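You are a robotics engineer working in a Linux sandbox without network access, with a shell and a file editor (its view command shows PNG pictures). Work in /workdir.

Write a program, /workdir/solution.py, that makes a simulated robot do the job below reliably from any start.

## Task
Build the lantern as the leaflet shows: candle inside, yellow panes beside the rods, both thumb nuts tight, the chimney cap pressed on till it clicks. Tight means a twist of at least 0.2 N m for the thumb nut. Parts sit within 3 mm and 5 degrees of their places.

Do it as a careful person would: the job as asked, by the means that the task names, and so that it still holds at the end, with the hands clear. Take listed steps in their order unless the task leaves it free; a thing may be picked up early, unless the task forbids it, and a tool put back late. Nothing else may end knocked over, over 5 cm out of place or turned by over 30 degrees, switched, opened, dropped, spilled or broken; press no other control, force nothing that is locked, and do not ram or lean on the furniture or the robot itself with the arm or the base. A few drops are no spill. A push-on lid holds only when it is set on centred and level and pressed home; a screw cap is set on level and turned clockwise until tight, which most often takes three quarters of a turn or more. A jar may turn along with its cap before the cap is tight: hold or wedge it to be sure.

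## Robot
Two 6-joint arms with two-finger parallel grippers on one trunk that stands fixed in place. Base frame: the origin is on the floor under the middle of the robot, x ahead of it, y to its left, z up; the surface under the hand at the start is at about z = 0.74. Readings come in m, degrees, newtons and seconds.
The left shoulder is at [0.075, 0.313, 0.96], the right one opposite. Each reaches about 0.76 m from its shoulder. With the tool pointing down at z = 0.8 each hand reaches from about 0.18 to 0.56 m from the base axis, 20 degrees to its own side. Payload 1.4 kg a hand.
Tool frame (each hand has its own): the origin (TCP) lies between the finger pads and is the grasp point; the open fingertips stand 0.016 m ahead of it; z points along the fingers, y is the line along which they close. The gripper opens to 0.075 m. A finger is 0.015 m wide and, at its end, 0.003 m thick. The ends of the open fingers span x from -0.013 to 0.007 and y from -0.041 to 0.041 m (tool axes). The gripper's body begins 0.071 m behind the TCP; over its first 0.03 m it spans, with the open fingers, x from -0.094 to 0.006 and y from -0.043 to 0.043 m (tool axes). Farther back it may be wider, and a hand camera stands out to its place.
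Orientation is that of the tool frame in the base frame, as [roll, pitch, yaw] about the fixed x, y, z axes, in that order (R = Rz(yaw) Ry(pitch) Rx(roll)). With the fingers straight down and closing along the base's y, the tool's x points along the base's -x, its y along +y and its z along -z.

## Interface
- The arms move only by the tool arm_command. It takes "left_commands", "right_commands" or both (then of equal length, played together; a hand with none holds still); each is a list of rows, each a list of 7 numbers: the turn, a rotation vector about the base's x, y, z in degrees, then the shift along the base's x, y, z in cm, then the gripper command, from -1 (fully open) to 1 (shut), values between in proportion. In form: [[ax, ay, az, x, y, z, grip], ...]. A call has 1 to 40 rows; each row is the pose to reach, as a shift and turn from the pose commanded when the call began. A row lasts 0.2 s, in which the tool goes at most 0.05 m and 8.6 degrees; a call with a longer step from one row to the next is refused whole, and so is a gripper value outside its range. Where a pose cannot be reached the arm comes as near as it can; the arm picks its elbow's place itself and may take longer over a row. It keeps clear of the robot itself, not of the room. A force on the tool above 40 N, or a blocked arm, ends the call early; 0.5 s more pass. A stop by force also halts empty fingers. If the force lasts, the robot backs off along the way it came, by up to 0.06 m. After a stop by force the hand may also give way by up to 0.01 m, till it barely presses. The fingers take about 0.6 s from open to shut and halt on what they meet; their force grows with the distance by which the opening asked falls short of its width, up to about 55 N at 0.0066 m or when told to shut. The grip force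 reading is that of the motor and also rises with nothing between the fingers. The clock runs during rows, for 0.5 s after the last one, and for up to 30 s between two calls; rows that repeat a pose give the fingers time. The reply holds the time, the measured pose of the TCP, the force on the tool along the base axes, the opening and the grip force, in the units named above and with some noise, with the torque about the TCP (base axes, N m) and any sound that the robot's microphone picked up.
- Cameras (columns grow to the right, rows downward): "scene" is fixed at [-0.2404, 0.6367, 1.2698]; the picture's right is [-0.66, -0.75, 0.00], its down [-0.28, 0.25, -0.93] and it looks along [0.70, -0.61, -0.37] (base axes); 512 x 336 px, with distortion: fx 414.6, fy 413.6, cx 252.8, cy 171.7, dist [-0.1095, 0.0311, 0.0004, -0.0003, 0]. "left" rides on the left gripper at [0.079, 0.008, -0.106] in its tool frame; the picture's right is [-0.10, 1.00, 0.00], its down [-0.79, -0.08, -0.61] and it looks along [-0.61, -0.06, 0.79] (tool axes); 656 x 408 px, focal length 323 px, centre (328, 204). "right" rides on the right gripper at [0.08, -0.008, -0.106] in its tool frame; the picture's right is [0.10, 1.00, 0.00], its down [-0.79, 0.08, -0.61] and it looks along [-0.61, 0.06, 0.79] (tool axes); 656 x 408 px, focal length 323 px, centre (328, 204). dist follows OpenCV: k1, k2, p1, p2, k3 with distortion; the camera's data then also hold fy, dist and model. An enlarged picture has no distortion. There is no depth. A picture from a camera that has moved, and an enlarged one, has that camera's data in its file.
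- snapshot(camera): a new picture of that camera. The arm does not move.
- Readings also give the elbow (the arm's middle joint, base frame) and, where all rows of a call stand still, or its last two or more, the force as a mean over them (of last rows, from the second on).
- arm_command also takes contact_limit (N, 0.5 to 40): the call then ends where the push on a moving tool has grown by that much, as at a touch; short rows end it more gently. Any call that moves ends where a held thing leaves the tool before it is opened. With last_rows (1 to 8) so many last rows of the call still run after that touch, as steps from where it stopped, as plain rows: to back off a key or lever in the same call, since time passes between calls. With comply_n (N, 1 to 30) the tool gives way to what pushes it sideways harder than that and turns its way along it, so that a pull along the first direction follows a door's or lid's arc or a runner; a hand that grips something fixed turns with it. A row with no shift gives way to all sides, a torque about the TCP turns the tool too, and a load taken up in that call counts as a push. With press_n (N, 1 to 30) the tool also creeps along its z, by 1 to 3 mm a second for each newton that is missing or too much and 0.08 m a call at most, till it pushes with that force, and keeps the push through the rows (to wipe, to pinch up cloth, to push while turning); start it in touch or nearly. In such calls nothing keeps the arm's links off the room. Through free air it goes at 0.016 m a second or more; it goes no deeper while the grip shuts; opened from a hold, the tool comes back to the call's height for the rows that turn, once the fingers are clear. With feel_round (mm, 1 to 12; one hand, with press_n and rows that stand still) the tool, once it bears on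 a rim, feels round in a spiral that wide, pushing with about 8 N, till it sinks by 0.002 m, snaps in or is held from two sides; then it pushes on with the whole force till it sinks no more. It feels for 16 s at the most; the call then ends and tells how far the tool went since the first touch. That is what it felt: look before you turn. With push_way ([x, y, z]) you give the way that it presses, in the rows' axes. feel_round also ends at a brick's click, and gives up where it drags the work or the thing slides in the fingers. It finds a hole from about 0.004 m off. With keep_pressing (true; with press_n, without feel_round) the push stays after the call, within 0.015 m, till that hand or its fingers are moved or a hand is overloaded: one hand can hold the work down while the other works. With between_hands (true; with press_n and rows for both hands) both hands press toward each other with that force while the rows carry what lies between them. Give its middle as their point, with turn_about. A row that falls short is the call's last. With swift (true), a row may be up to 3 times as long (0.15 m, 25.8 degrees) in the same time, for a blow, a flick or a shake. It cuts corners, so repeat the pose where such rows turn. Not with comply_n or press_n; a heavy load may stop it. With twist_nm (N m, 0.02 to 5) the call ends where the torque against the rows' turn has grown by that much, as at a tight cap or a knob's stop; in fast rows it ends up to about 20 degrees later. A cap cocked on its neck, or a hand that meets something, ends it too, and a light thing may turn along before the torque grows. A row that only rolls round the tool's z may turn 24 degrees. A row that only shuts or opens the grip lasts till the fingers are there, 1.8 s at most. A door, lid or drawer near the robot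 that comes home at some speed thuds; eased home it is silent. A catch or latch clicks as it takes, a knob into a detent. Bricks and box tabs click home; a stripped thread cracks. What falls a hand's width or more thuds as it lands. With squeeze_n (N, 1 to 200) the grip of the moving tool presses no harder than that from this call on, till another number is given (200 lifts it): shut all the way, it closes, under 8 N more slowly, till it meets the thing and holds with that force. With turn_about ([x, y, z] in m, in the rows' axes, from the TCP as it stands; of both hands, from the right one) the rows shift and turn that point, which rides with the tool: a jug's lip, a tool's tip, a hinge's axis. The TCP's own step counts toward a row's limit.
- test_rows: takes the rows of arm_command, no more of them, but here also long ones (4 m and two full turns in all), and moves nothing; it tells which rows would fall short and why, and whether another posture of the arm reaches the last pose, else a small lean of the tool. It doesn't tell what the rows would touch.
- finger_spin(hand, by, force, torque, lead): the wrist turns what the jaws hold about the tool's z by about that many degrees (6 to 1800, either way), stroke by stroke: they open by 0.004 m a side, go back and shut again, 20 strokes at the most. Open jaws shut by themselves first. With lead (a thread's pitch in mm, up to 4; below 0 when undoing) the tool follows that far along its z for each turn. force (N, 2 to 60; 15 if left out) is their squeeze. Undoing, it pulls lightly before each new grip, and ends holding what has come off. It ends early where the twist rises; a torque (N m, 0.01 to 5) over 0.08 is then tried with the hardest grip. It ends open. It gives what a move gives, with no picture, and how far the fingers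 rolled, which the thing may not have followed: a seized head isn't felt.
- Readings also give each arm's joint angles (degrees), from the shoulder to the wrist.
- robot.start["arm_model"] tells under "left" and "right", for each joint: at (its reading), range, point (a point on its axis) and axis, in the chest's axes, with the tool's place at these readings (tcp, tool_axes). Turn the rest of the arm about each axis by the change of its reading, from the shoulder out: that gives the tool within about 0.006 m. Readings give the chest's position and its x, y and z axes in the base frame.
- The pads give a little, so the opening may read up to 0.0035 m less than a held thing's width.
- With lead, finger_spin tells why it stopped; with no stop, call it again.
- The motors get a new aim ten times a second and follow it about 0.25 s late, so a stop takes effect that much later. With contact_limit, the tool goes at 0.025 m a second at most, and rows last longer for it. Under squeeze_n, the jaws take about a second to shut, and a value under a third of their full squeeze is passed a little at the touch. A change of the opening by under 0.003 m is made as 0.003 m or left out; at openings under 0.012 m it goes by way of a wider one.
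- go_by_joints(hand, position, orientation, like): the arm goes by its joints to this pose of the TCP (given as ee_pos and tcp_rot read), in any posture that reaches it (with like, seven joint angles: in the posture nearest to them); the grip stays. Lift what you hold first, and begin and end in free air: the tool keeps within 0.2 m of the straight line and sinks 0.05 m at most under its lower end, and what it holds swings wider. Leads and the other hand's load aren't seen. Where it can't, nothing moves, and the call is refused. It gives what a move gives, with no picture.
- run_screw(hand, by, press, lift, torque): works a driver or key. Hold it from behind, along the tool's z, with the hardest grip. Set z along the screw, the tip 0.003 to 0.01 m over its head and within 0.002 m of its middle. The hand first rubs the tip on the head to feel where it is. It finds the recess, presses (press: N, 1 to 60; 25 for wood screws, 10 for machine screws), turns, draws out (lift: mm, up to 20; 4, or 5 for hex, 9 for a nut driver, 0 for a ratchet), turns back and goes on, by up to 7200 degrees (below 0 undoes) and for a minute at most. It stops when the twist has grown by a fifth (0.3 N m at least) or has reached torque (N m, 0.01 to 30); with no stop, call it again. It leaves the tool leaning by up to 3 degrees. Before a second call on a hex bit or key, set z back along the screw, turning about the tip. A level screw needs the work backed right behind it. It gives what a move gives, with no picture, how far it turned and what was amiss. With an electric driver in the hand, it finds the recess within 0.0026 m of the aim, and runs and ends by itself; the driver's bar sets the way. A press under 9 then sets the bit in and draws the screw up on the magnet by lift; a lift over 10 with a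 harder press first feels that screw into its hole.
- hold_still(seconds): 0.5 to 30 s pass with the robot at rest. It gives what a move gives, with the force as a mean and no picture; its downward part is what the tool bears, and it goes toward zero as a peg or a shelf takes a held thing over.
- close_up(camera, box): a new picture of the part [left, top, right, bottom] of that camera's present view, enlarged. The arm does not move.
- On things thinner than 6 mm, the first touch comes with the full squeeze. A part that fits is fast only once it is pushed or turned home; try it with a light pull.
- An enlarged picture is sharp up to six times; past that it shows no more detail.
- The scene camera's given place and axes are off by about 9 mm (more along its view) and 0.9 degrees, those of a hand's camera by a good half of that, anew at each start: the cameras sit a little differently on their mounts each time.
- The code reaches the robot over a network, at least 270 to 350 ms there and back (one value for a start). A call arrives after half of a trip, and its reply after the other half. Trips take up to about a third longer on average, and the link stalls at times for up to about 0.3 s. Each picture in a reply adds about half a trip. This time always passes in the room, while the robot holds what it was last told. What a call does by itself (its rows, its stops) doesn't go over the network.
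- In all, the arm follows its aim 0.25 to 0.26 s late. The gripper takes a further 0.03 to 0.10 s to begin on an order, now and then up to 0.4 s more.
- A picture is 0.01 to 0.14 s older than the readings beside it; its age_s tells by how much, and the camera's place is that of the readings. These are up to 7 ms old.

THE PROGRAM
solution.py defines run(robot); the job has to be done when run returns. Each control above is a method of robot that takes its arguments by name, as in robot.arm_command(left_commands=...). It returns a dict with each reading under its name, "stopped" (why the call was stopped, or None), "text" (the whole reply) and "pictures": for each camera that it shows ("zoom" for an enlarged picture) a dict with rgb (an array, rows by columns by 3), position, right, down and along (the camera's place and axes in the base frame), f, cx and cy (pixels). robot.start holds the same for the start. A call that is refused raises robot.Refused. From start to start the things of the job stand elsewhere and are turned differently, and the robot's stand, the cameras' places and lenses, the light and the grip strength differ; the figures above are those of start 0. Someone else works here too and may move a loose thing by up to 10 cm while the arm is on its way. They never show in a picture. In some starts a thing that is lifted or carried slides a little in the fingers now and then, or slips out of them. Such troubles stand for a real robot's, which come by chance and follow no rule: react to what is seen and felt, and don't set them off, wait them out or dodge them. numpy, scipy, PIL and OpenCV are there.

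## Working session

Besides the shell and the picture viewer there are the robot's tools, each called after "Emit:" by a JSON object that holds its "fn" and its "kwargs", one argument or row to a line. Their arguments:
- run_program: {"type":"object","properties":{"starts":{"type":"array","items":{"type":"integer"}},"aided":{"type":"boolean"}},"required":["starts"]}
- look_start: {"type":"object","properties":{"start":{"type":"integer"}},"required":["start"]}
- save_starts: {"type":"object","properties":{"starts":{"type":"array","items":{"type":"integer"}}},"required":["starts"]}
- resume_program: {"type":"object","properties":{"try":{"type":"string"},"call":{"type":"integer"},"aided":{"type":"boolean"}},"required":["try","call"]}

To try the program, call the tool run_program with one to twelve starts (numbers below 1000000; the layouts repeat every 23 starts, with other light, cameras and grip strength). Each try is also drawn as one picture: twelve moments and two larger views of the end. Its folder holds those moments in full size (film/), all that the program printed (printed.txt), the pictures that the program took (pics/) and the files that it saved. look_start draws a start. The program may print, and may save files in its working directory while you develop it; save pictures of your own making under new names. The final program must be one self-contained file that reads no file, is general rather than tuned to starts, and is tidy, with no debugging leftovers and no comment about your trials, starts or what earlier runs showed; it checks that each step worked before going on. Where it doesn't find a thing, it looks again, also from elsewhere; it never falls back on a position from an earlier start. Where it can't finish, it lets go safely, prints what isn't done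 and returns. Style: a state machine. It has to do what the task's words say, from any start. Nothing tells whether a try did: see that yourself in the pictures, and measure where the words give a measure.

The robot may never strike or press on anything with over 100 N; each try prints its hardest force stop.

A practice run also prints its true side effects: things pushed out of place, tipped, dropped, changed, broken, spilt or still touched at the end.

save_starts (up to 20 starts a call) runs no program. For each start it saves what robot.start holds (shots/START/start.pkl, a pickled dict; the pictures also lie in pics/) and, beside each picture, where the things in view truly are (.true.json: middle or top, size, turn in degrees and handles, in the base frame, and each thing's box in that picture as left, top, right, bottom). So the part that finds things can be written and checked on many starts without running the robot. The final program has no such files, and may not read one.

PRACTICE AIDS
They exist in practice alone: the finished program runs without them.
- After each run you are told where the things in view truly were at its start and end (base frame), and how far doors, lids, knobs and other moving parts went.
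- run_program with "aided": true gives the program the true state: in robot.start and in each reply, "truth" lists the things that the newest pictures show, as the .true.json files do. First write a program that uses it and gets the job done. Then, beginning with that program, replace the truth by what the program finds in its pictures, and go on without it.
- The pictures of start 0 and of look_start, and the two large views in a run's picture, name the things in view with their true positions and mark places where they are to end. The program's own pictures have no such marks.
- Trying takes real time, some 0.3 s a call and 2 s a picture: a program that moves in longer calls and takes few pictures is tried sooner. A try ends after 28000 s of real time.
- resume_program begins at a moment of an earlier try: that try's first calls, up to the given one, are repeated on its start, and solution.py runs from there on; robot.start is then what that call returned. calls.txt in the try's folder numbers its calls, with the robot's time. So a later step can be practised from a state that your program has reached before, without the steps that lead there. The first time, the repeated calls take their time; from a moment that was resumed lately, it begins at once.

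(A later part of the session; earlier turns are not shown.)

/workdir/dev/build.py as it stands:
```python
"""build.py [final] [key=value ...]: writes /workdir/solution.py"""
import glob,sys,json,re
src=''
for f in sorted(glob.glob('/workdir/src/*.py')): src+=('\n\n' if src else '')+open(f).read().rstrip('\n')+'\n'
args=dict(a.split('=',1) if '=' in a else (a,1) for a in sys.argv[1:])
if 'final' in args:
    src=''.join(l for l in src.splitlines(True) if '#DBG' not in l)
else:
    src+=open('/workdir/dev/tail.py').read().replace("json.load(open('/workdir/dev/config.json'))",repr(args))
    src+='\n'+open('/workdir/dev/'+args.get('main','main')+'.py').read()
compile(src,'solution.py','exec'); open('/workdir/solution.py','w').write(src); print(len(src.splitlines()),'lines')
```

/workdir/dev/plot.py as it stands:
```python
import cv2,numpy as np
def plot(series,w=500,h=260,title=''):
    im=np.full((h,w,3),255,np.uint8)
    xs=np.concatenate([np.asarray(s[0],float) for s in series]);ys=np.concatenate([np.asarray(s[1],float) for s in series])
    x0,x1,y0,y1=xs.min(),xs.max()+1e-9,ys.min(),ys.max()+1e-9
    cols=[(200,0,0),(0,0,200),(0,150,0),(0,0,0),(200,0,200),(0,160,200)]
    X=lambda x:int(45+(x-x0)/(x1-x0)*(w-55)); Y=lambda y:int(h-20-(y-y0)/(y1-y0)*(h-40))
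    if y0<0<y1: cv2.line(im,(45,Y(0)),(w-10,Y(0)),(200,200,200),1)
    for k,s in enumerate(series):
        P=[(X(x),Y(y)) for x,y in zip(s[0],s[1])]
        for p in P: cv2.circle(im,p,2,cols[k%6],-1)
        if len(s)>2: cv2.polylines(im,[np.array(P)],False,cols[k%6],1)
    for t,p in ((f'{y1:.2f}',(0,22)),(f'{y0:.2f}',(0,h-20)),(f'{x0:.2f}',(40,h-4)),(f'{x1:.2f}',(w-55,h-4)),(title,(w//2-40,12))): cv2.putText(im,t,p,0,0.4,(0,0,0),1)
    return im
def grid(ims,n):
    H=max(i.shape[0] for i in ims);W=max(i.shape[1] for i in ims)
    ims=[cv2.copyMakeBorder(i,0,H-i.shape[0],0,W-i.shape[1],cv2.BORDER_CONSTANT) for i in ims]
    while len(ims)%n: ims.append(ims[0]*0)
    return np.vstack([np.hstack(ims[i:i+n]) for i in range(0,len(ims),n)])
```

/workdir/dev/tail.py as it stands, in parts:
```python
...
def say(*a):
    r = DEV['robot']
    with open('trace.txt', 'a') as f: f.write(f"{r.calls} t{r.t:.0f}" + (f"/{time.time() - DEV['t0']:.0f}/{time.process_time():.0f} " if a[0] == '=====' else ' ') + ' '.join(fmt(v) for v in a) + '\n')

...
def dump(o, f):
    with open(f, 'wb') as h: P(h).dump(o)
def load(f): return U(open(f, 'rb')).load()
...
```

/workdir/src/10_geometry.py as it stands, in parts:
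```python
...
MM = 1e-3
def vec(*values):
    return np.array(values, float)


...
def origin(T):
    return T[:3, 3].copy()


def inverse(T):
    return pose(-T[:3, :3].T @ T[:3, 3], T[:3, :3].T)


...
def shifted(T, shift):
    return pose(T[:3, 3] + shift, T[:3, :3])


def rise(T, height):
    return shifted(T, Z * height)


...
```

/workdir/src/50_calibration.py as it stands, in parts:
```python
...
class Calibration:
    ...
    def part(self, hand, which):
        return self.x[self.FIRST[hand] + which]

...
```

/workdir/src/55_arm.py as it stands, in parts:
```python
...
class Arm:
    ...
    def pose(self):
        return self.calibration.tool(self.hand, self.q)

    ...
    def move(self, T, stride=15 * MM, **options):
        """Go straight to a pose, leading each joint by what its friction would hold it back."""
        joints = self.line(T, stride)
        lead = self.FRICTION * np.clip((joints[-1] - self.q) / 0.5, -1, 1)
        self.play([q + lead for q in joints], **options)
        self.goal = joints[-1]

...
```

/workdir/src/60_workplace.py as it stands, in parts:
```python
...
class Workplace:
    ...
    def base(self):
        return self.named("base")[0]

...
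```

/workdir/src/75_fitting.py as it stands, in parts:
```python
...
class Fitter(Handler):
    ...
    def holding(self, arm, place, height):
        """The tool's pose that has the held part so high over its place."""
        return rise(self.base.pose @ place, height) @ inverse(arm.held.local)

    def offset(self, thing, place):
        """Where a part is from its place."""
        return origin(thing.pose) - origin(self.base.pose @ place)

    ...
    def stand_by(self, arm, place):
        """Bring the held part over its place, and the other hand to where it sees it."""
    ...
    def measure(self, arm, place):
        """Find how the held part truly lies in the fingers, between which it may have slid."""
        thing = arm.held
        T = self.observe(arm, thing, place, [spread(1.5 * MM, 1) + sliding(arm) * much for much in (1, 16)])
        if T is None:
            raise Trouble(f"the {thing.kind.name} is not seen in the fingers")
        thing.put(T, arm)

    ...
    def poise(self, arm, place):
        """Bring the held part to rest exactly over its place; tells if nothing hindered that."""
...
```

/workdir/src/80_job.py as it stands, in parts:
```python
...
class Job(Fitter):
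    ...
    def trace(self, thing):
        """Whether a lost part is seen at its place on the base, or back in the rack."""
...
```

View /workdir/tmp/a.png

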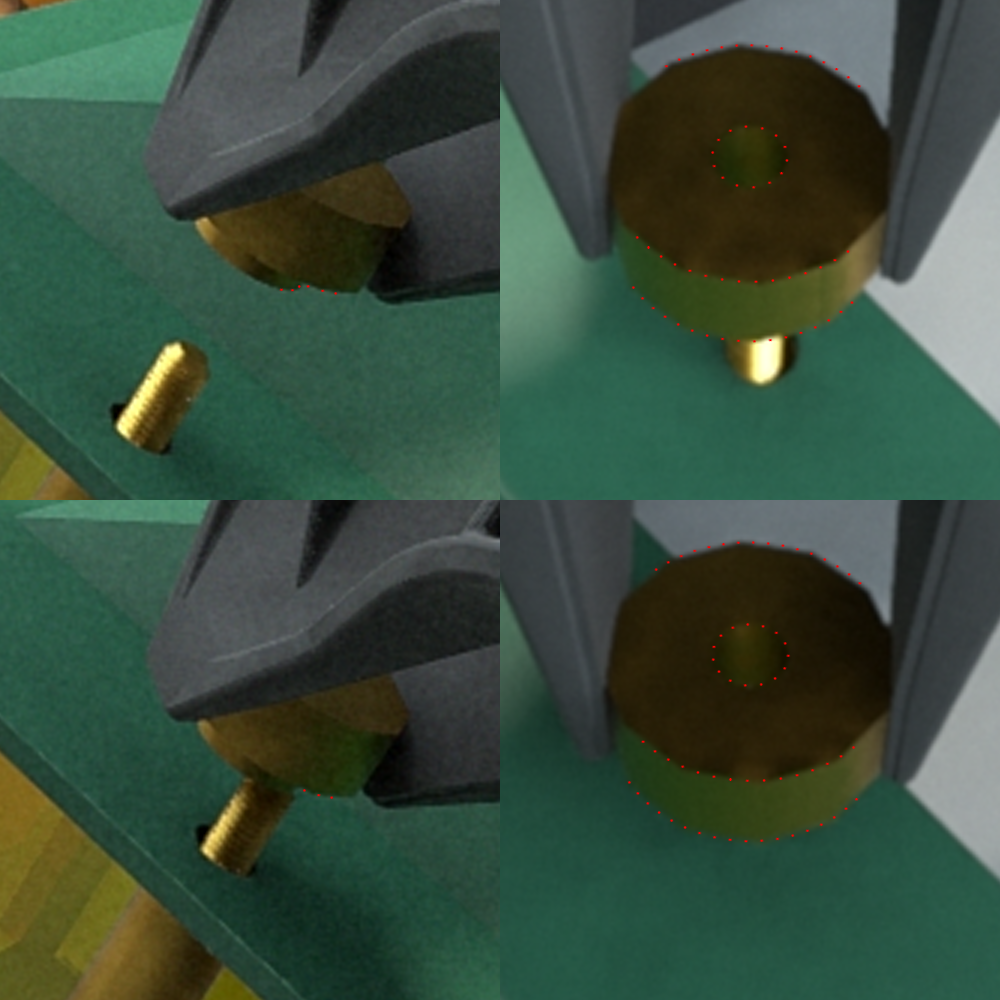

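```bash
cd /workdir; cat src/55_arm.py
```

```text
# ---------------------------------------------------------------- the arms


class Trouble(Exception):
    """A step went wrong in a way that another attempt may put right."""


Lens = namedtuple("Lens", "size f centre")


def read_tool(reply, hand):
    R = Rotation.from_euler("xyz", reply[f"{hand}_tcp_rot"], degrees=True).as_matrix()
    return pose(reply[f"{hand}_ee_pos"], R)


def read_camera(data):
    axes = np.column_stack([data["right"], data["down"], data["along"]])
    return pose(data["position"], Rotation.from_matrix(axes).as_matrix())


class Arm:
    """One arm. Its joints are springs with friction: forces are made by aiming past the wanted
    angles, and a fading shake frees the joints where the tool has to stand exactly."""

    SHAKE = vec(1, 1, -1, 1, 1, 1)
    FADE = (1, -0.85, 0.7, -0.6, 0.5, -0.4, 0.3, -0.2, 0.1, 0)
    FRICTION = vec(0.15, 0.6, 0.2, 0.2, 0.1, 0.1)
    GENTLY = 0.5
    OPEN = 75 * MM

    def __init__(self, robot, hand, calibration):
        self.robot, self.hand, self.calibration = robot, hand, calibration
        self.held, self.busy_with, self.grip, self.heard = None, None, -1.0, ""
        data = robot.start["pictures"][hand]
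        self.lens = Lens(vec(*np.shape(data["rgb"])[1::-1]), data["f"], vec(data["cx"], data["cy"]))
        self.read(robot.start)
        self.take_stock()

    def read(self, reply):
        self.q = backward(self.hand, read_tool(reply, self.hand))
        self.opening, self.moment = reply[f"{self.hand}_opening"], reply[f"{self.hand}_moment"]
        self.heard += reply["text"].partition("heard:")[2]

    def take_stock(self):
        """Go on from the measured pose."""
        self.goal, self.commanded = self.q, forward(self.hand, self.q)

    @property
    def pose(self):
        return self.calibration.tool(self.hand, self.q)

    @property
    def aimed(self):
        """The pose that the tool was last sent to."""
        return self.calibration.tool(self.hand, self.goal)

    @property
    def camera(self):
        return self.calibration.camera(self.hand, self.q)

    @property
    def shape(self):
        return hand_shape(self.opening, True)

    @property
    def clicked(self):
        """Whether a catch has been heard to take since the hand last took hold of something."""
        return "snap" in self.heard or "click" in self.heard

    def joints(self, T):
        return self.calibration.joints(self.hand, T)

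    def room(self, T):
        return joint_room(self.joints(T))

    def aim(self, q, push=(0, 0, 0), at=(0, 0, 0)):
        """The pose to command so that at the angles q the tool bears its load and pushes."""
        torques = joint_torques(self.hand, q, push, at)
        if self.held:
            centre = apply(self.held.local, self.held.shape.middle)
            torques += joint_torques(self.hand, q, Z * self.held.kind.weight, centre)
        return forward(self.hand, np.clip(q + torques / JOINT_SPRING, JOINT_LOW, JOINT_HIGH))

    def row(self, aim, start):
        rotation = turn_of(aim[:3, :3] @ start[:3, :3].T)
        return [float(v) for v in (*rotation, *100 * (origin(aim) - origin(start)), self.grip)]

    def play(self, joints, push=(0, 0, 0), at=(0, 0, 0), **options):
        self.goal = joints[-1]
        return send({self: [self.aim(q, push, at) for q in joints]}, **options)

    def line(self, T, stride, start=None):
        """Joint angles along a straight line, a stride apart."""
        start = self.aimed if start is None else start
        step = step_between(start, T)
        count = int(max(length(step[:3]), length(step[3:]) * 4 * MM) / stride) + 1
        return [self.joints(between(start, T, (k + 1) / count)) for k in range(count)]

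    def move(self, T, stride=15 * MM, **options):
        """Go straight to a pose, leading each joint by what its friction would hold it back."""
        joints = self.line(T, stride)
        lead = self.FRICTION * np.clip((joints[-1] - self.q) / 0.5, -1, 1)
        self.play([q + lead for q in joints], **options)
        self.goal = joints[-1]

    def settle(self, lead_in, size=1.0, **options):
        """Go along the joint angles and come to rest exactly on the last; for free air only."""
        q = lead_in[-1]
        self.play([*lead_in, *(q + size * f * self.SHAKE for f in self.FADE)], **options)
        miss = self.q - q
        trust = np.clip(np.abs(miss).max() / 0.3 - 0.3, 0.2, 1)
        self.commanded = forward(self.hand, backward(self.hand, self.commanded) + trust * miss)
        return length(origin(self.pose) - origin(self.aimed))

    def twist(self, joints, **options):
        """Turn what is gripped along the joint angles, bearing lightly on it; gives the torque felt."""
        self.play(joints, -2 * Z, **options)
        return self.moment[2]

    def grips(self, kind):
        """Whether the fingers are shut on something as thick as this kind of thing."""
        return self.grip > 0.99 and max(kind.width - 4, kind.width / 2) < self.opening / MM < kind.width + 3

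    def grip_for(self, opening):
        return float(np.clip(1 - 2 * opening / self.OPEN, -1, 1))

    def set_fingers(self, opening, **options):
        self.grip = self.grip_for(opening)
        self.play([self.goal], **options)

    def shut(self, squeeze):
        self.set_fingers(0, squeeze_n=squeeze)
        self.play([self.goal] * 2)


def send(moves, **options):
    """Command each arm's list of poses, all arms together; gives the last reply."""
    arms, longest = list(moves), vec(0.045, 7.5) * (3 if options.get("swift") else 1)
    stages = [[arm.commanded for arm in arms]]
    for aims in zip(*moves.values()):
        pairs = list(zip(stages[-1], aims))
        steps = np.array([step_between(*pair) for pair in pairs]).reshape(-1, 2, 3)
        count = int((np.linalg.norm(steps, axis=2) / longest).max()) + 1
        stages += [[between(*pair, (k + 1) / count) for pair in pairs] for k in range(count)]
    while len(stages) > 1:
        rows = np.array([[arm.row(aim, arm.commanded) for arm, aim in zip(arms, aims)]
                         for aims in stages[1:41]])
        count = int((np.linalg.norm(rows[:, :, :3], axis=2).max(1) < 175).cumprod().sum())
        commands = {f"{arm.hand}_commands": rows[:count, k].tolist() for k, arm in enumerate(arms)}
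        reply, stages = arms[0].robot.arm_command(**commands, **options), stages[count:]
        stopped = reply["stopped"] or next((key for key in reply if "out of reach" in key), None)
        for arm, aim in zip(arms, stages[0]):
            arm.commanded = aim
            arm.read(reply)
            if stopped:
                arm.take_stock()
        if stopped:
            raise Trouble(stopped)
    return reply
```

```bash
cd /workdir; sed -n 1,290p src/40_vision.py
```

```text
# ---------------------------------------------------------------- pictures

LINEAR = ((np.arange(256) / 255) ** 2.2).astype(np.float32)
EDGE_FLOOR = 0.025
DIRECTIONS = 8
PAD = 64

Blocker = namedtuple("Blocker", "shape pose margin")
Fit = namedtuple("Fit", "pose info share count")


class Picture:
    """A picture of a hand camera; place is the camera's pose and slack how far that may be off."""

    def __init__(self, data, place, slack=1.5 * MM):
        self.rgb = np.ascontiguousarray(np.asarray(data["rgb"])[:, :, :3])
        self.f = float(data["f"])
        self.centre = vec(data["cx"] - 0.5, data["cy"] - 0.5)
        self.size = vec(*self.rgb.shape[1::-1])
        self.place, self.slack, self.blockers = place, slack, []
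        self.clear = np.ones(self.rgb.shape[:2], np.uint8)
        self.fields = {}
        r, g, b = cv2.split(cv2.GaussianBlur(cv2.LUT(self.rgb, LINEAR), (0, 0), 0.8))
        self.tones = cv2.merge([(r + g + b) / 3, 1.2 * (r - g), 0.7 * ((r + g) / 2 - b)])
        self.brightness = cv2.GaussianBlur(self.tones[:, :, 0], (0, 0), 1.0) + 0.02

    @property
    def eye(self):
        return self.place[:3, 3]

    def local(self, points):
        return (np.asarray(points, float) - self.eye) @ self.place[:3, :3]

    def pixels(self, points):
        seen = self.local(points)
        return seen[..., :2] / np.maximum(seen[..., 2:], 1e-3) * self.f + self.centre

    def rays(self, pixels):
        flat = (np.asarray(pixels, float) - self.centre) / self.f
        return np.concatenate([flat, np.ones_like(flat[..., :1])], axis=-1) @ self.place[:3, :3].T

    def at_height(self, pixels, z):
        rays = self.rays(pixels)
        return self.eye + rays * (z - self.eye[2]) / np.minimum(rays[..., 2:], -1e-3)

    def outline(self, shape, T):
        """The pixels that a shape covers."""
        mask = np.zeros_like(self.clear)
        for corners, _ in shape.solids:
            pixels = self.pixels(apply(T, corners)).clip(-2e4, 2e4)
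            cv2.fillConvexPoly(mask, cv2.convexHull(pixels.round().astype(np.int32)), 1)
        return mask

    def mask_out(self, shape, T, margin):
        gap = cv2.distanceTransform(1 - self.outline(shape, T), cv2.DIST_L2, 3)
        self.clear[gap < margin] = 0

    def shows(self, pixels):
        inside = ((pixels > 3) & (pixels < self.size - 4)).all(-1)
        u, v = np.where(inside[:, None], pixels, 0).round().astype(int).T
        return inside & (self.clear[v, u] > 0)

    def edges_near(self, pixels, normals, reach, keep=3):
        """Offsets and strengths of the strongest edges along each normal."""
        pitch = max(0.5, reach / 24)
        offsets = np.arange(-reach - pitch, reach + 1.5 * pitch, pitch)
        along = normals[:, None, ::-1] * (1, -1)
        line = pixels[:, None] + normals[:, None] * offsets[:, None]
        profile = sum(sample(self.tones, line + k * along) for k in (-1.5, 0, 1.5)) / 3
        change = np.linalg.norm(np.gradient(profile, pitch, axis=1), axis=2)
        before, here, after = change[:, :-2], change[:, 1:-1], change[:, 2:]
        strength = here / sample(self.brightness, line[:, 1:-1])
        peak = (here > before) & (here >= after) & (strength > EDGE_FLOOR)
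        peak &= strength > 0.2 * strength.max(1, keepdims=True)
        bend = np.minimum(before - 2 * here + after, -1e-9)
        place = offsets[1:-1] + 0.5 * pitch * (before - after) / bend
        best = np.argsort(-strength * peak, axis=1)[:, :keep]
        return (np.take_along_axis(np.where(peak, place, 1e6), best, 1),
                np.take_along_axis(strength, best, 1))

    @cached_property
    def colours(self):
        """A mask for each material's colour."""
        r, g, b = cv2.split(np.log(cv2.GaussianBlur(self.rgb, (0, 0), 0.8).astype(np.float32) + 6))
        red, yellow = r - g + 0.03, g - b - 0.02
        brass = (yellow - np.maximum(red, 0) > 0.25) & (red > -0.2)
        grey = (np.abs(red - 0.02) < 0.17) & (np.abs(yellow - 0.05) < 0.17)
        weight = (grey & (self.clear > 0)).astype(np.float32)
        window = (int(self.f / 4),) * 2
        table = cv2.blur(g * weight, window) / (cv2.blur(weight, window) + 1e-6)
        return {"green": (red < -0.17) & (yellow > 0.03),
                "brass": brass,
                "wood": (red > 0.14) & (yellow > 0.12) & ~brass & (red - yellow < 0.2),
                "red": (red > 0.15) & (red - yellow > 0.22),
                "grey": grey,
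                "white": grey & (g > table + 0.14)}

    def redness(self, points):
        colours = sample(self.rgb, self.pixels(points)[None])[0] + 6.0
        return float(np.median(np.log(colours[:, 0] / colours[:, 1])))

    def unclaimed(self, but=None):
        """The pixels that neither the fingers nor any known thing, but for one shape, may cover."""
        outlines = (self.outline(other.shape, other.pose) for other in self.blockers if other.shape is not but)
        return cv2.dilate(sum(outlines, 1 - self.clear), np.ones((9, 9), np.uint8)) == 0

    def coloured(self, shape, T, colours, within):
        """The share of a shape's pixels within a mask that have one of the colours."""
        inside = (self.outline(shape, T) > 0) & within
        fitting = np.any([self.colours[colour][inside] for colour in colours], axis=0)
        return fitting.sum() / (inside.sum() + 10)

    @cached_property
    def edges(self):
        """Strength (0 to 1) and direction of the edge at each pixel."""
        gx = cv2.Sobel(self.tones, cv2.CV_32F, 1, 0, scale=1 / 8)
        gy = cv2.Sobel(self.tones, cv2.CV_32F, 0, 1, scale=1 / 8)
        xx, yy, xy = (np.einsum("ijk,ijk->ij", a, b) for a, b in ((gx, gx), (gy, gy), (gx, gy)))
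        strength = np.sqrt(xx + yy) / self.brightness
        strength = np.clip((strength - EDGE_FLOOR) / (3 * EDGE_FLOOR), 0, 1) * self.clear
        return strength, np.arctan2(2 * xy, xx - yy)

    def field(self, scale):
        """For each direction a shrunken map that is high on its edges and zero on average."""
        if scale not in self.fields:
            strength, doubled = self.edges
            maps = []
            for k in range(DIRECTIONS):
                m = strength * np.clip(3 * np.cos(doubled - 2 * np.pi * k / DIRECTIONS) - 1.6, 0, 1)
                if scale > 1:
                    m = cv2.dilate(m, np.ones((scale, scale), np.uint8))
                    m = cv2.resize(m, None, fx=1 / scale, fy=1 / scale, interpolation=cv2.INTER_AREA)
                m = cv2.GaussianBlur(m, (0, 0), 0.7) - 0.7 * cv2.blur(m, (11, 11))
                maps.append(np.pad(m, 2 * PAD))
            self.fields[scale] = np.array(maps, np.float32)
        return self.fields[scale]


def sample(image, pixels):
    return cv2.remap(image, pixels.astype(np.float32), None, cv2.INTER_LINEAR,
                     borderMode=cv2.BORDER_REPLICATE)


def hidden(eye, points, blockers):
    """Which of the points something hides."""
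    covered = np.zeros(len(points), bool)
    for other in blockers:
        back = inverse(other.pose)
        covered |= other.shape.hides(apply(back, eye), apply(back, points), other.margin)
    return covered


def facing_edges(picture, shape, T, spacing=6.0):
    """Points and directions (in the shape's frame) of the edges that nothing hides."""
    eye = apply(inverse(T), picture.eye)
    points, ways = shape.samples(eye, spacing * length(shape.middle - eye) / picture.f)
    beyond = points + (points - eye) * (shape.smooth & (points[:, 2:] > 0))
    keep = ~shape.hides(eye, beyond, -0.12 * MM) & (picture.local(apply(T, points))[:, 2] > 0.02)
    keep &= np.abs((ways * unit(points - eye)).sum(1)) < 0.985
    points, ways = points[keep], ways[keep]
    keep = ~hidden(picture.eye, apply(T, points), picture.blockers)
    return points[keep], ways[keep]


def edge_pixels(picture, T, points, ways):
    pixels = picture.pixels(apply(T, points))
    along = unit(picture.pixels(apply(T, points + 1e-4 * ways)) - pixels + 1e-12)
    return pixels, along[:, ::-1] * (1, -1)


def search(picture, shape, guesses, reach, scale=2, keep_height=True):
    """Slide each guessed pose over the picture by up to reach pixels; gives (score, pose) each."""
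    span = int(np.clip(reach / scale, 1, PAD))
    windows = sliding_window_view(picture.field(scale), (2 * span + 1,) * 2, axis=(1, 2))
    found = []
    for T in guesses:
        points, ways = facing_edges(picture, shape, T, spacing=3.0 * scale)
        pixels, normals = edge_pixels(picture, T, points, ways)
        near = ((pixels > -span * scale) & (pixels < picture.size + (span - 2) * scale)).all(1)
        if near.sum() < 8:
            found.append((0.0, T))
            continue
        u, v = ((pixels[near] + 0.5) / scale + 2 * PAD - span).astype(int).T
        k = np.round(np.arctan2(*normals[near].T[::-1]) / np.pi * DIRECTIONS).astype(int)
        scores = windows[k % DIRECTIONS, v, u].sum(0) / len(points)
        row, column = np.unravel_index(scores.argmax(), scores.shape)
        middle = apply(T, shape.middle)
        pixel = picture.pixels(middle) + (vec(column, row) - span) * scale
        if keep_height:
            moved = shifted(T, picture.at_height(pixel, middle[2]) - middle)
        else:
            moved = turned(T, swing(middle - picture.eye, picture.rays(pixel)), picture.eye)
        found.append((float(scores.max()), moved))
    return found


def best_first(found):
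    return sorted(found, key=lambda entry: -entry[0])


class EdgeMatch:
    """A shape's edge points paired with the edges that one picture shows near them."""

    def __init__(self, picture, shape, T, reach):
        points, ways = facing_edges(picture, shape, T)
        pixels, normals = edge_pixels(picture, T, points, ways)
        shown = picture.shows(pixels)
        self.picture, self.points, self.normals = picture, points[shown], normals[shown]
        self.targets = self.strengths = np.zeros((0, 1))
        if shown.any():
            offsets, self.strengths = picture.edges_near(pixels[shown], self.normals, reach)
            self.targets = (pixels * normals).sum(1)[shown, None] + offsets

    def misses(self, T):
        """For each point the distance to the nearest edge, and how clear that edge is."""
        here = (self.picture.pixels(apply(T, self.points)) * self.normals).sum(1)
        gaps = self.targets - here[:, None]
        nearest = np.arange(len(gaps)), np.abs(gaps).argmin(1)
        return gaps[nearest], np.minimum(self.strengths[nearest] / (3 * EDGE_FLOOR), 1)

    def hits(self, T):
        misses, clarity = self.misses(T)
        return clarity * np.clip(2 - np.abs(misses), 0, 1)

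    def rates(self, T):
        """Pixels that each point moves along its normal for a unit step of the pose."""
        seen = self.picture.local(apply(T, self.points))
        inward = -(self.normals * seen[:, :2]).sum(1) / seen[:, 2]
        push = np.column_stack([self.normals, inward]) * self.picture.f / seen[:, 2:]
        push = push @ self.picture.place[:3, :3].T @ T[:3, :3]
        return np.hstack([push, np.radians(np.cross(self.points, push))])

    def equations(self, T, width):
        rates, (misses, clarity) = self.rates(T), self.misses(T)
        weights = clarity / (1 + (misses / width) ** 2) ** 2 / max(width, 1.5) ** 2
        return rates.T @ (rates * weights[:, None]), rates.T @ (weights * misses)


def firmness(picture, shape, T):
    """How firmly a picture binds a pose, given its camera's slack and the doubt in its depth."""
    sight = apply(inverse(T), picture.eye) - shape.middle
    doubt = spread(picture.slack, 0.1 + 100 * picture.slack)
    doubt[:3, :3] += np.outer(sight, sight) * (0.12 * MM / shape.radius) ** 2
    return np.linalg.inv(doubt)


def fit_edges(pictures, shape, T, doubt, starts=None, reaches=(10, 5, 3)):
    """Refine the pose T, whose covariance is doubt, so that the shape's edges meet those in the
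    pictures; starts may tell for each picture about where it shows the shape."""
    prior, stiffness = T, np.linalg.inv(doubt)
    firm = [firmness(picture, shape, T) for picture in pictures]
    slips = [step_between(T, start) for start in starts or [T] * len(pictures)]
    for reach in reaches:
        matches = [EdgeMatch(picture, shape, nudged(T, slip), reach)
                   for picture, slip in zip(pictures, slips)]
        for width in np.geomspace(reach * 0.7, max(0.7, reach * 0.2), 5):
            info, pull, parts = np.zeros((6, 6)), stiffness @ step_between(T, prior), []
            for match, slip, C in zip(matches, slips, firm):
                H, b = match.equations(nudged(T, slip), width)
                give, b = np.linalg.inv(H + C), b + H @ slip
                info, pull = info + C @ give @ H, pull + C @ give @ b
                parts.append((give @ b, give @ H))
            step = np.linalg.solve(info + stiffness, pull)
            T, slips = nudged(T, step), [a - B @ step for a, B in parts]
    hits = np.concatenate([m.hits(nudged(T, slip)) for m, slip in zip(matches, slips)])
    return Fit(T, info, float(hits.sum() / max(len(hits), 1)), len(hits))


def locate(picture, shape, T, doubt, enough=0.88, rounds=3):
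    """The best fit of a shape near the pose T, starting from many poses within the doubt."""
    best = fit_edges([picture], shape, T, doubt, reaches=(10, 6, 4, 3))
    steps = np.random.default_rng(0).standard_normal((rounds, 24, 6)) @ np.linalg.cholesky(doubt).T
    middle = apply(T, shape.middle)
    scatter = picture.pixels([apply(nudged(T, step), shape.middle) for step in steps[0]])
    reach = np.clip(3.2 * (scatter - picture.pixels(middle)).std(0).max(), 8, 150)
    scale = int(np.clip(shape.radius * picture.f / length(middle - picture.eye) / 40, 1, 4))
    for number, batch in enumerate(steps):
        if best.share > enough:
            break
        centre = best.pose if number % 2 else T
        guesses = [nudged(centre, step * (0.5 if number % 2 else 1.3)) for step in batch]
        aim = apply(centre, shape.middle) - picture.eye
        guesses = [turned(G, swing(apply(G, shape.middle) - picture.eye, aim), picture.eye)
                   for G in [centre, *guesses]]
        for _, start in best_first(search(picture, shape, guesses, reach, scale, False))[:3]:
            fit = fit_edges([picture], shape, T, doubt, [start], (3 * scale + 2, 2 * scale + 2, 4, 3))
            best = max(best, fit, key=lambda f: merit(f, T, doubt))
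    return best
```

```bash
cd /workdir/dev; grep -n "def note" -A12 tail.py | cut -c1-220; cat > nb.py <<'E'
from base import *
import re
def cases():
    for d in sorted(glob.glob('/workdir/runs/04[67]_*')+glob.glob('/workdir/runs/05[04-9]_*')+glob.glob('/workdir/runs/06*')):
        obs=[];low=None;n=0
        for l in open(d+'/trace.txt',errors='ignore'):
            if '===== fetch nut' in l: obs=[];n=0;ck=l.split()[0]
            if 'observe nut' in l: obs.append(l.split()[0])
            if ' lowered ' in l: low=vec(*map(float,re.findall(r'\[([^\]]*)\]',l)[0].split()));n+=1
            if '===== tighten' in l and len(obs)>1: yield d,obs,low,n,l.split()[0]
def get(d,k): return load(glob.glob(f'{d}/dbg/{int(k):03d}_observe_nut*.pkl')[0])
if __name__=='__main__':
  out=[]
  for d,obs,low,n,ck in cases():
    D=[get(d,k) for k in obs[:-1]]
    later=sum((origin(x[3].pose)-origin(x[4][0]) for x in D[1:]),0*Z)
    last=get(d,obs[-1]); j=load(f'{d}/ck/{ck}.pkl')
    bias=low*MM-later
    print(d[-12:],n,(bias*1e3).round(1)[:2],'engaged',(j.offset(j.part,j.place)*1e3).round(1),j.part.parent.hand)
    out.append((d,obs[0],bias,n,j.base.pose@j.place))
  pickle.dump(out,open('/workdir/tmp/nb.pkl','wb'))
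E
grep -n "class Quiet" -A4 tail.py; python3 - <<'E'
from base import *
d=load('/workdir/runs/054_start305/dbg/382_observe_nut.pkl'); print(len(d), d[4][0].shape if hasattr(d[4][0],'shape') else d[4], d[5])
E
```

```text
62:def note(label, pictures, shape, fit, *more):
63-    if 'robot' not in DEV: return
64-    n = DEV['robot'].calls
65-    say(label, *((f"share {fit.share:.2f} n {fit.count}", fit.pose) if fit else ('none',)), *more)
66-    os.makedirs('dbg', exist_ok=True)
67-    dump((label, pictures, shape, fit, more, DEV['robot'].truth), f"dbg/{n:03d}_{label.replace(' ', '_')}.pkl")
68-
69-def checkpoint(job, name):
70-    os.makedirs('ck', exist_ok=True)
71-    dump(job, f"ck/{DEV['robot'].calls}.pkl"); say('=====', name)
72-
73-def truth(name): return [t for t in DEV['robot'].truth or [] if name in t['name']]
26:class Quiet(tuple):
27-    def __str__(s): return ""
28-
29-def fmt(v):
30-    if isinstance(v, np.ndarray) and v.shape == (4, 4): return f"[{(origin(v)*1e3).round(1)} yaw {yaw_of(v):.1f} lean {lean_of(v):.1f}]"
6 (6,) None
```

```bash
cd /workdir/dev; sed -i 's/origin(x\[4\]\[0\])/origin(x[4][-1][0])/' nb.py; python3 nb.py 2>&1 | tail -60
```

```text
046_start214 2 [ 2.1 -1.4] engaged [ 0.6 -0.7  6.4] right
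046_start214 1 [ 0.6 -0.1] engaged [-0.2  0.   6.1] right
046_start221 1 [ 1.4 -0.3] engaged [ 0.1 -0.4  6. ] right
046_start221 1 [-0.5  0.5] engaged [0.3 0.3 5.9] right
046_start225 1 [ 0.1 -0.1] engaged [ 0.3 -0.3  6.3] right
046_start225 1 [1.2 1. ] engaged [0.4 0.2 5.7] right
046_start226 1 [-0.3  1. ] engaged [-0.  -0.4  6. ] right
046_start226 1 [0.7 0.1] engaged [0.2 0.1 6.4] right
046_start227 1 [0.4 0. ] engaged [ 0.6 -1.   6.2] right
046_start227 1 [0.5 0.8] engaged [0.3 0.3 5.7] right
046_start229 1 [ 0.9 -0. ] engaged [ 0.5 -0.4  6.1] right
046_start229 1 [-0.2 -0. ] engaged [-0.1  0.2  5.7] right
047_start237 2 [-0.1 -1.2] engaged [ 0.6 -0.4  6.3] right
047_start237 1 [1.  0.3] engaged [ 0.  -0.1  6.3] right
047_start242 2 [ 1.6 -0.3] engaged [ 0.3 -0.6  6.1] right
047_start242 1 [-0.   0.3] engaged [-0.1  0.4  1.4] right
047_start243 1 [1.6 0.1] engaged [ 0.3 -0.9  6.3] right
047_start243 1 [0.8 0.6] engaged [-0.1  0.1  6.3] right
047_start251 1 [0.3 0.2] engaged [ 0.5 -0.7  6.2] right
047_start251 1 [0.1 0.3] engaged [0.2 0.  6.4] right
050_start254 1 [-0.2  1.3] engaged [ 0.7 -0.6  6.3] right
050_start254 1 [ 1.1 -0.3] engaged [ 0.1 -0.2  6.2] right
050_start260 1 [0.1 1.3] engaged [ 0.4 -0.5  6.3] right
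050_start260 1 [0.9 0.1] engaged [0.  0.  6.2] right
050_start265 1 [-0.3 -1.1] engaged [ 0.  -0.9  6.3] right
050_start265 1 [ 0.6 -0.1] engaged [ 0.2 -0.2  6.2] right
050_start266 1 [ 0.3 -0.3] engaged [ 0.1 -0.8  6.3] right
050_start266 2 [ 1.5 -0.2] engaged [ 0.1 -0.1  6.5] right
050_start272 3 [-0.9 -0.9] engaged [-0.3 -0.6  5.9] right
050_start272 1 [0.1 0. ] engaged [ 0.3 -0.2  6.3] right
054_start301 1 [-0.7  0.1] engaged [-0.9  0.3  6.7] right
054_start302 1 [ 1.1 -1.1] engaged [ 0.4 -1.1  6. ] right
054_start302 1 [1.1 0.5] engaged [0.6 0.4 5.6] right
054_start303 1 [-0.5  0.5] engaged [ 0.2 -0.4  6.1] right
054_start303 2 [1.8 0.6] engaged [ 0.4 -0.1  6.1] right
054_start304 1 [ 0.5 -0.8] engaged [-0.3 -0.7  6.5] right
054_start304 1 [-0.1 -1.7] engaged [-0.  -0.4  6.2] right
054_start305 41 [-2.2 -0.2] engaged [ 0.6 -0.5  6.3] right
054_start305 1 [-0.4 -0.2] engaged [-0.1  0.1  5.3] right
054_start306 1 [1.2 0.1] engaged [ 0.8 -0.6  6.2] right
054_start306 1 [ 0.4 -0.4] engaged [-0.1 -0.2  6.3] right
054_start307 1 [-1.3 -0.4] engaged [-0.4 -0.8  5.9] right
054_start307 1 [1.4 0.7] engaged [ 0.2 -0.1  6.2] right
054_start308 1 [ 0.5 -0.8] engaged [ 0.3 -0.4  6.2] right
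054_start308 1 [0.1 0.5] engaged [0.4 0.4 5.8] right
```

```bash
cd /workdir/dev; cat > nb2.py <<'E'
from base import *
import re
for d in sorted(glob.glob('/workdir/runs/05[04]_*')):
    R={}
    for l in open(d+'/replies.txt',errors='ignore'):
        m=re.match(r'#(\d+) .*right_ee_pos: \[([^\]]*)\]',l)
        if m: R[int(m[1])]=vec(*map(float,m[2].split(',')))
    part=None; out=[]; last=None
    for l in open(d+'/trace.txt',errors='ignore'):
        if '===== fetch' in l: part=l.split('fetch')[1].strip()
        if part!='nut': continue
        if ' poised ' in l: last=int(l.split()[0]),vec(*map(float,re.findall(r'\[([^\]]*)\]',l)[0].split()))
        elif last and (' circled ' in l or ' lowered ' in l):
            k,p=last; last=None
            if k+1 in R:
                e=p+(R[k+1]-R[k])*1e3; out.append(f"{'L' if R[k][1]>0 else 'R'}({e[0]:.1f},{e[1]:.1f}){'*' if e[2]<-7 else ''}")
    print(d[-12:],' '.join(out[:42]))
E
python3 nb2.py
```

```text
050_start254 L(-0.5,1.6)* R(1.0,-0.1)*
050_start260 L(-0.1,1.3)* R(0.9,0.2)*
050_start265 L(-2.1,0.6) R(0.5,-0.1)*
050_start266 L(0.1,-0.1)* R(-0.2,0.2) R(1.3,-0.4)*
050_start272 L(0.7,0.7) L(-0.8,0.3) L(0.3,-0.5) R(-0.0,0.2)*
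050_start274 
054_start301 L(0.3,0.8) L(-0.7,-0.2) L(0.0,0.9) L(0.6,0.4) L(0.3,-0.5) L(0.1,0.4) L(-0.7,0.9) L(0.1,-0.7) R(-0.7,0.3)*
054_start302 L(0.7,0.6) R(1.0,0.5)*
054_start303 L(-0.7,0.5)* R(-0.3,0.1) R(1.4,0.0)*
054_start304 L(0.4,-0.8)* R(-0.1,-1.6)*
054_start305 L(0.3,0.2) L(-0.3,-0.3) L(0.1,0.5) L(0.9,0.5) L(0.0,0.2) L(0.6,-1.0) L(0.3,0.5) L(-0.6,-0.5) L(0.5,-0.0) L(0.4,0.7) L(0.1,-0.1) L(-0.2,0.4) L(0.1,0.6) L(-0.5,0.2) L(-0.0,0.4) L(-0.5,0.1) L(-0.1,0.1) L(-0.3,0.9) L(-0.1,-0.3) L(-0.3,0.3) L(0.1,0.3) L(0.1,0.4) L(0.6,0.6) L(0.0,0.4) L(-1.2,0.3) L(-0.0,0.2) L(0.3,-0.3) L(-0.2,-0.1) L(-0.5,0.0) L(0.9,0.4) L(-0.2,0.4) L(0.4,0.2) L(0.5,0.7) L(-0.7,1.0) L(-0.6,0.9) L(0.1,0.6) L(-0.5,1.2) L(-0.6,0.3) L(-0.1,0.0) L(0.3,-0.0) L(-0.3,0.2) R(-0.3,-0.0)*
054_start306 L(-0.3,0.1) R(0.3,-0.2)*
054_start307 L(-1.5,-0.3)* R(1.3,0.9)*
054_start308 L(0.6,0.9) R(-0.7,-0.3)
```

```bash
cd /workdir; cat > dev/exp.py <<'E'
arm=job.part.parent; place=job.place; nut=arm.held
job.stand_by(arm,place)
job.measure(arm,place); say('OFF',job.offset(nut,place)*1e3)
for i in range(3):
    job.poise(arm,place); job.measure(arm,place); say('OFF',job.offset(nut,place)*1e3)
for dy in (0,-1.5,1.5,-3):
    for dx in (0,-1.5,1.5,-3,3):
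        P=shifted(place,inverse(job.base.pose)[:3,:3]@vec(dx,dy,0)*MM)
        job.poise(arm,P); a=job.offset(nut,place)*1e3
        arm.move(job.holding(arm,P,2*MM),2.5*MM); b=job.offset(nut,place)*1e3
        say('GRID',dx,dy,a,b,'SANK' if b[2]<9 else '')
        if (dx,dy)==(0,0):
            keep=nut.local,pickle.dumps(job.calibration.__dict__)
            job.measure(arm,place); say('OFF',job.offset(nut,place)*1e3)
            nut.local=keep[0]; job.calibration.__dict__.update(pickle.loads(keep[1]))
        arm.move(rise(arm.pose,(19.5-b[2])*MM),5*MM)
E
head -12 dev/tail.py | cut -c1-160; python3 dev/build.py ck=054_start305/ck/378 do=exp state=done; ls runs/054_start305/ck | grep 378
```

```text
# ---------------------------------------------------------------- development only
import pickle, os, json, time, sys, io
np.set_printoptions(precision=4, suppress=True, linewidth=200)
CONFIG = json.load(open('/workdir/dev/config.json'))
DEV = {'t0': time.time()}

class Wrap:
    def __init__(s, r):
        s.r, s.start, s.calls, s.Refused, s.truth, s.last = r, r.start, 0, r.Refused, r.start.get('truth'), r.start
        s.t = r.start.get('t', 0)
2797 lines
378.pkl
```

Emit:
{"fn": "resume_program", "kwargs": {
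  "try": "054_start305",
  "call": 378
}}

```text
start 305: the program ran to its end; ended at 912 s after 19 calls; force stops 0; side effects: lamp nut is still touched; picture: runs/055_start305/film.png
truly, at the start (base frame, m): lantern base middle [0.489, -0.001, 0.813], turned -61.0 degrees; grooved post middle [0.608, 0.204, 0.812], turned -88.0 degrees; grooved post middle [0.562, 0.202, 0.812], turned -88.0 degrees; grooved post middle [0.516, 0.201, 0.812], turned -88.0 degrees; grooved post middle [0.47, 0.199, 0.812], turned -88.0 degrees; red glass pane middle [0.602, 0.31, 0.802], turned -88.0 degrees; red glass pane middle [0.556, 0.308, 0.802], turned -88.0 degrees; yellow glass pane middle [0.514, 0.307, 0.802], turned -88.0 degrees; yellow glass pane middle [0.468, 0.305, 0.802], turned -88.0 degrees; pillar candle middle [0.394, -0.208, 0.77], turned 93.0 degrees; lantern roof middle [0.653, -0.309, 0.781], turned 152.0 degrees; thumb nut middle [0.388, -0.264, 0.747], turned 54.0 degrees; thumb nut middle [0.485, -0.287, 0.757], turned 90.0 degrees; chimney cap middle [0.464, -0.413, 0.752], turned -77.0 degrees; teal t-shirt middle [0.503, 0.539, 0.772], its own corners (two of the hem, then the upper outer ends) [[0.424, 0.535, 0.741], [0.496, 0.543, 0.741], [0.552, 0.441, 0.741], [0.448, 0.616, 0.741]], the middle of its top edge [0.587, 0.516, 0.745], 20% lying open; square parts board middle [0.56, -0.26, 0.745], turned -90.0 degrees
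truly, at the end (base frame, m): lantern base middle [0.28, -0.015, 0.813], turned -81.0 degrees; grooved post middle [0.223, 0.027, 0.808], turned -171.0 degrees; grooved post middle [0.322, 0.042, 0.808], turned -172.0 degrees; grooved post middle [0.237, -0.072, 0.808], turned -171.0 degrees; grooved post middle [0.336, -0.057, 0.808], turned -172.0 degrees; red glass pane middle [0.23, -0.022, 0.816], turned 99.0 degrees; red glass pane middle [0.329, -0.007, 0.816], turned 99.0 degrees; yellow glass pane middle [0.272, 0.035, 0.816], turned -171.0 degrees; yellow glass pane middle [0.287, -0.065, 0.816], turned -171.0 degrees; lantern roof middle [0.279, -0.014, 0.901], turned -82.0 degrees; thumb nut middle [0.269, 0.067, 0.894], turned -177.0 degrees; thumb nut middle [0.485, -0.287, 0.757], turned 90.0 degrees; chimney cap middle [0.464, -0.413, 0.752], turned -77.0 degrees; pane stand middle [0.537, 0.268, 0.757], turned -88.0 degrees; teal t-shirt middle [0.503, 0.539, 0.772], its own corners (two of the hem, then the upper outer ends) [[0.424, 0.535, 0.741], [0.496, 0.543, 0.741], [0.552, 0.441, 0.741], [0.448, 0.616, 0.741]], the middle of its top edge [0.587, 0.516, 0.745], 20% lying open
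```

```bash
cd /workdir; cut -c1-220 runs/055_start305/trace.txt | tail -42
```

```text
383 t887 poised [-0.1361 -0.0549 -1.1542]
384 t887 anchor share 0.94 n 596 [[282.1 -12.7 740.1] yaw -81.2 lean 0.0] [-0.32  0.3   0.11  0.01 -0.03 -0.  ] 
385 t887 anchor share 0.93 n 368 [[282.6 -13.  740. ] yaw -81.2 lean 0.2] [ 0.13  0.77  0.02  0.19 -0.1  -0.  ] 
385 t887 observe nut share 0.95 n 58 [[268.8  68.6 888.9] yaw 128.8 lean 0.3] [ 1.09  0.4  -0.27  0.08 -0.06  0.  ]  
385 t887 OFF [-0.8472  2.3877 14.9229]
386 t892 poised [ 0.6445 -1.2903  0.9651]
387 t895 poised [-1.0654  0.8067 -2.7972]
388 t898 poised [0.937  0.028  2.2194]
389 t898 anchor share 0.94 n 615 [[282.  -12.9 740.1] yaw -81.2 lean 0.0] [-0.12  0.11  0.07 -0.   -0.03 -0.03] 
390 t898 anchor share 0.92 n 386 [[281.5 -12.7 740. ] yaw -81.2 lean 0.1] [-0.34 -0.37  0.03  0.1  -0.03  0.06] 
390 t898 observe nut share 0.96 n 58 [[271.5  68.  892.7] yaw 128.5 lean 0.2] [-0.53 -0.38 -0.04  0.09  0.03 -0.  ]  
390 t898 OFF [ 1.9316  1.823  18.6997]
391 t902 poised [-0.949   0.0982 -1.0212]
392 t905 poised [-0.4239 -0.3558 -0.9162]
393 t905 anchor share 0.94 n 599 [[281.9 -12.8 740. ] yaw -81.2 lean 0.0] [-0.1   0.12  0.01  0.01  0.   -0.02] 
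394 t905 anchor share 0.93 n 371 [[282.2 -13.  739.9] yaw -81.2 lean 0.1] [ 0.13  0.36 -0.06  0.11 -0.07  0.03] 
394 t905 observe nut share 0.90 n 58 [[269.2  68.3 889.6] yaw 128.8 lean 0.1] [ 0.51  0.33  0.05  0.07  0.06 -0.  ]  
394 t905 OFF [-0.37    2.0405 15.6089]
395 t910 poised [ 0.2431 -0.5589  0.4815]
396 t912 GRID 0 0 [ 0.2431 -0.5589 16.9815] [ 1.105   0.9442 11.608 ] 
397 t912 anchor share 0.95 n 583 [[281.9 -12.9 740. ] yaw -81.2 lean 0.0] [-0.02  0.08  0.    0.   -0.01 -0.02] 
397 t912 Traceback (most recent call last):
  File "solution.py", line 2743, in run
    if 'do' in CONFIG: exec(open(f"/workdir/dev/{CONFIG['do']}.py").read(), globals(), globals().update(job=job, robot=robot) or globals())
                       ~~~~^^^^^^^^^^^^^^^^^^^^^^^^^^^^^^^^^^^^^^^^^^^^^^^^^^^^^^^^^^^^^^^^^^^^^^^^^^^^^^^^^^^^^^^^^^^^^^^^^^^^^^^^^^^^^^^^
  File "<string>", line 14, in <module>
  File "solution.py", line 2231, in measure
    T = self.observe(arm, thing, place, [spread(1.5 * MM, 1) + sliding(arm) * much for much in (1, 16)])
  File "solution.py", line 2206, in observe
    self.anchor(viewer, pictures[-1], thing)
    ~~~~~~~~~~~^^^^^^^^^^^^^^^^^^^^^^^^^^^^^
  File "solution.py", line 1521, in anchor
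    note("anchor", [picture], shape, fit, step_between(self.base.pose, fit.pose), Quiet((self.base.pose, doubt)))  #DBG
    ~~~~^^^^^^^^^^^^^^^^^^^^^^^^^^^^^^^^^^^^^^^^^^^^^^^^^^^^^^^^^^^^^^^^^^^^^^^^^^^^^^^^^^^^^^^^^^^^^^^^^^^^^^^^^
  File "solution.py", line 2710, in note
    dump((label, pictures, shape, fit, more, DEV['robot'].truth), f"dbg/{n:03d}_{label.replace(' ', '_')}.pkl")
    ~~~~^^^^^^^^^^^^^^^^^^^^^^^^^^^^^^^^^^^^^^^^^^^^^^^^^^^^^^^^^^^^^^^^^^^^^^^^^^^^^^^^^^^^^^^^^^^^^^^^^^^^^^^
  File "solution.py", line 2694, in dump
    with open(f, 'wb') as h: P(h).dump(o)
                             ~^^^
TypeError: 'numpy.ndarray' object is not callable
```

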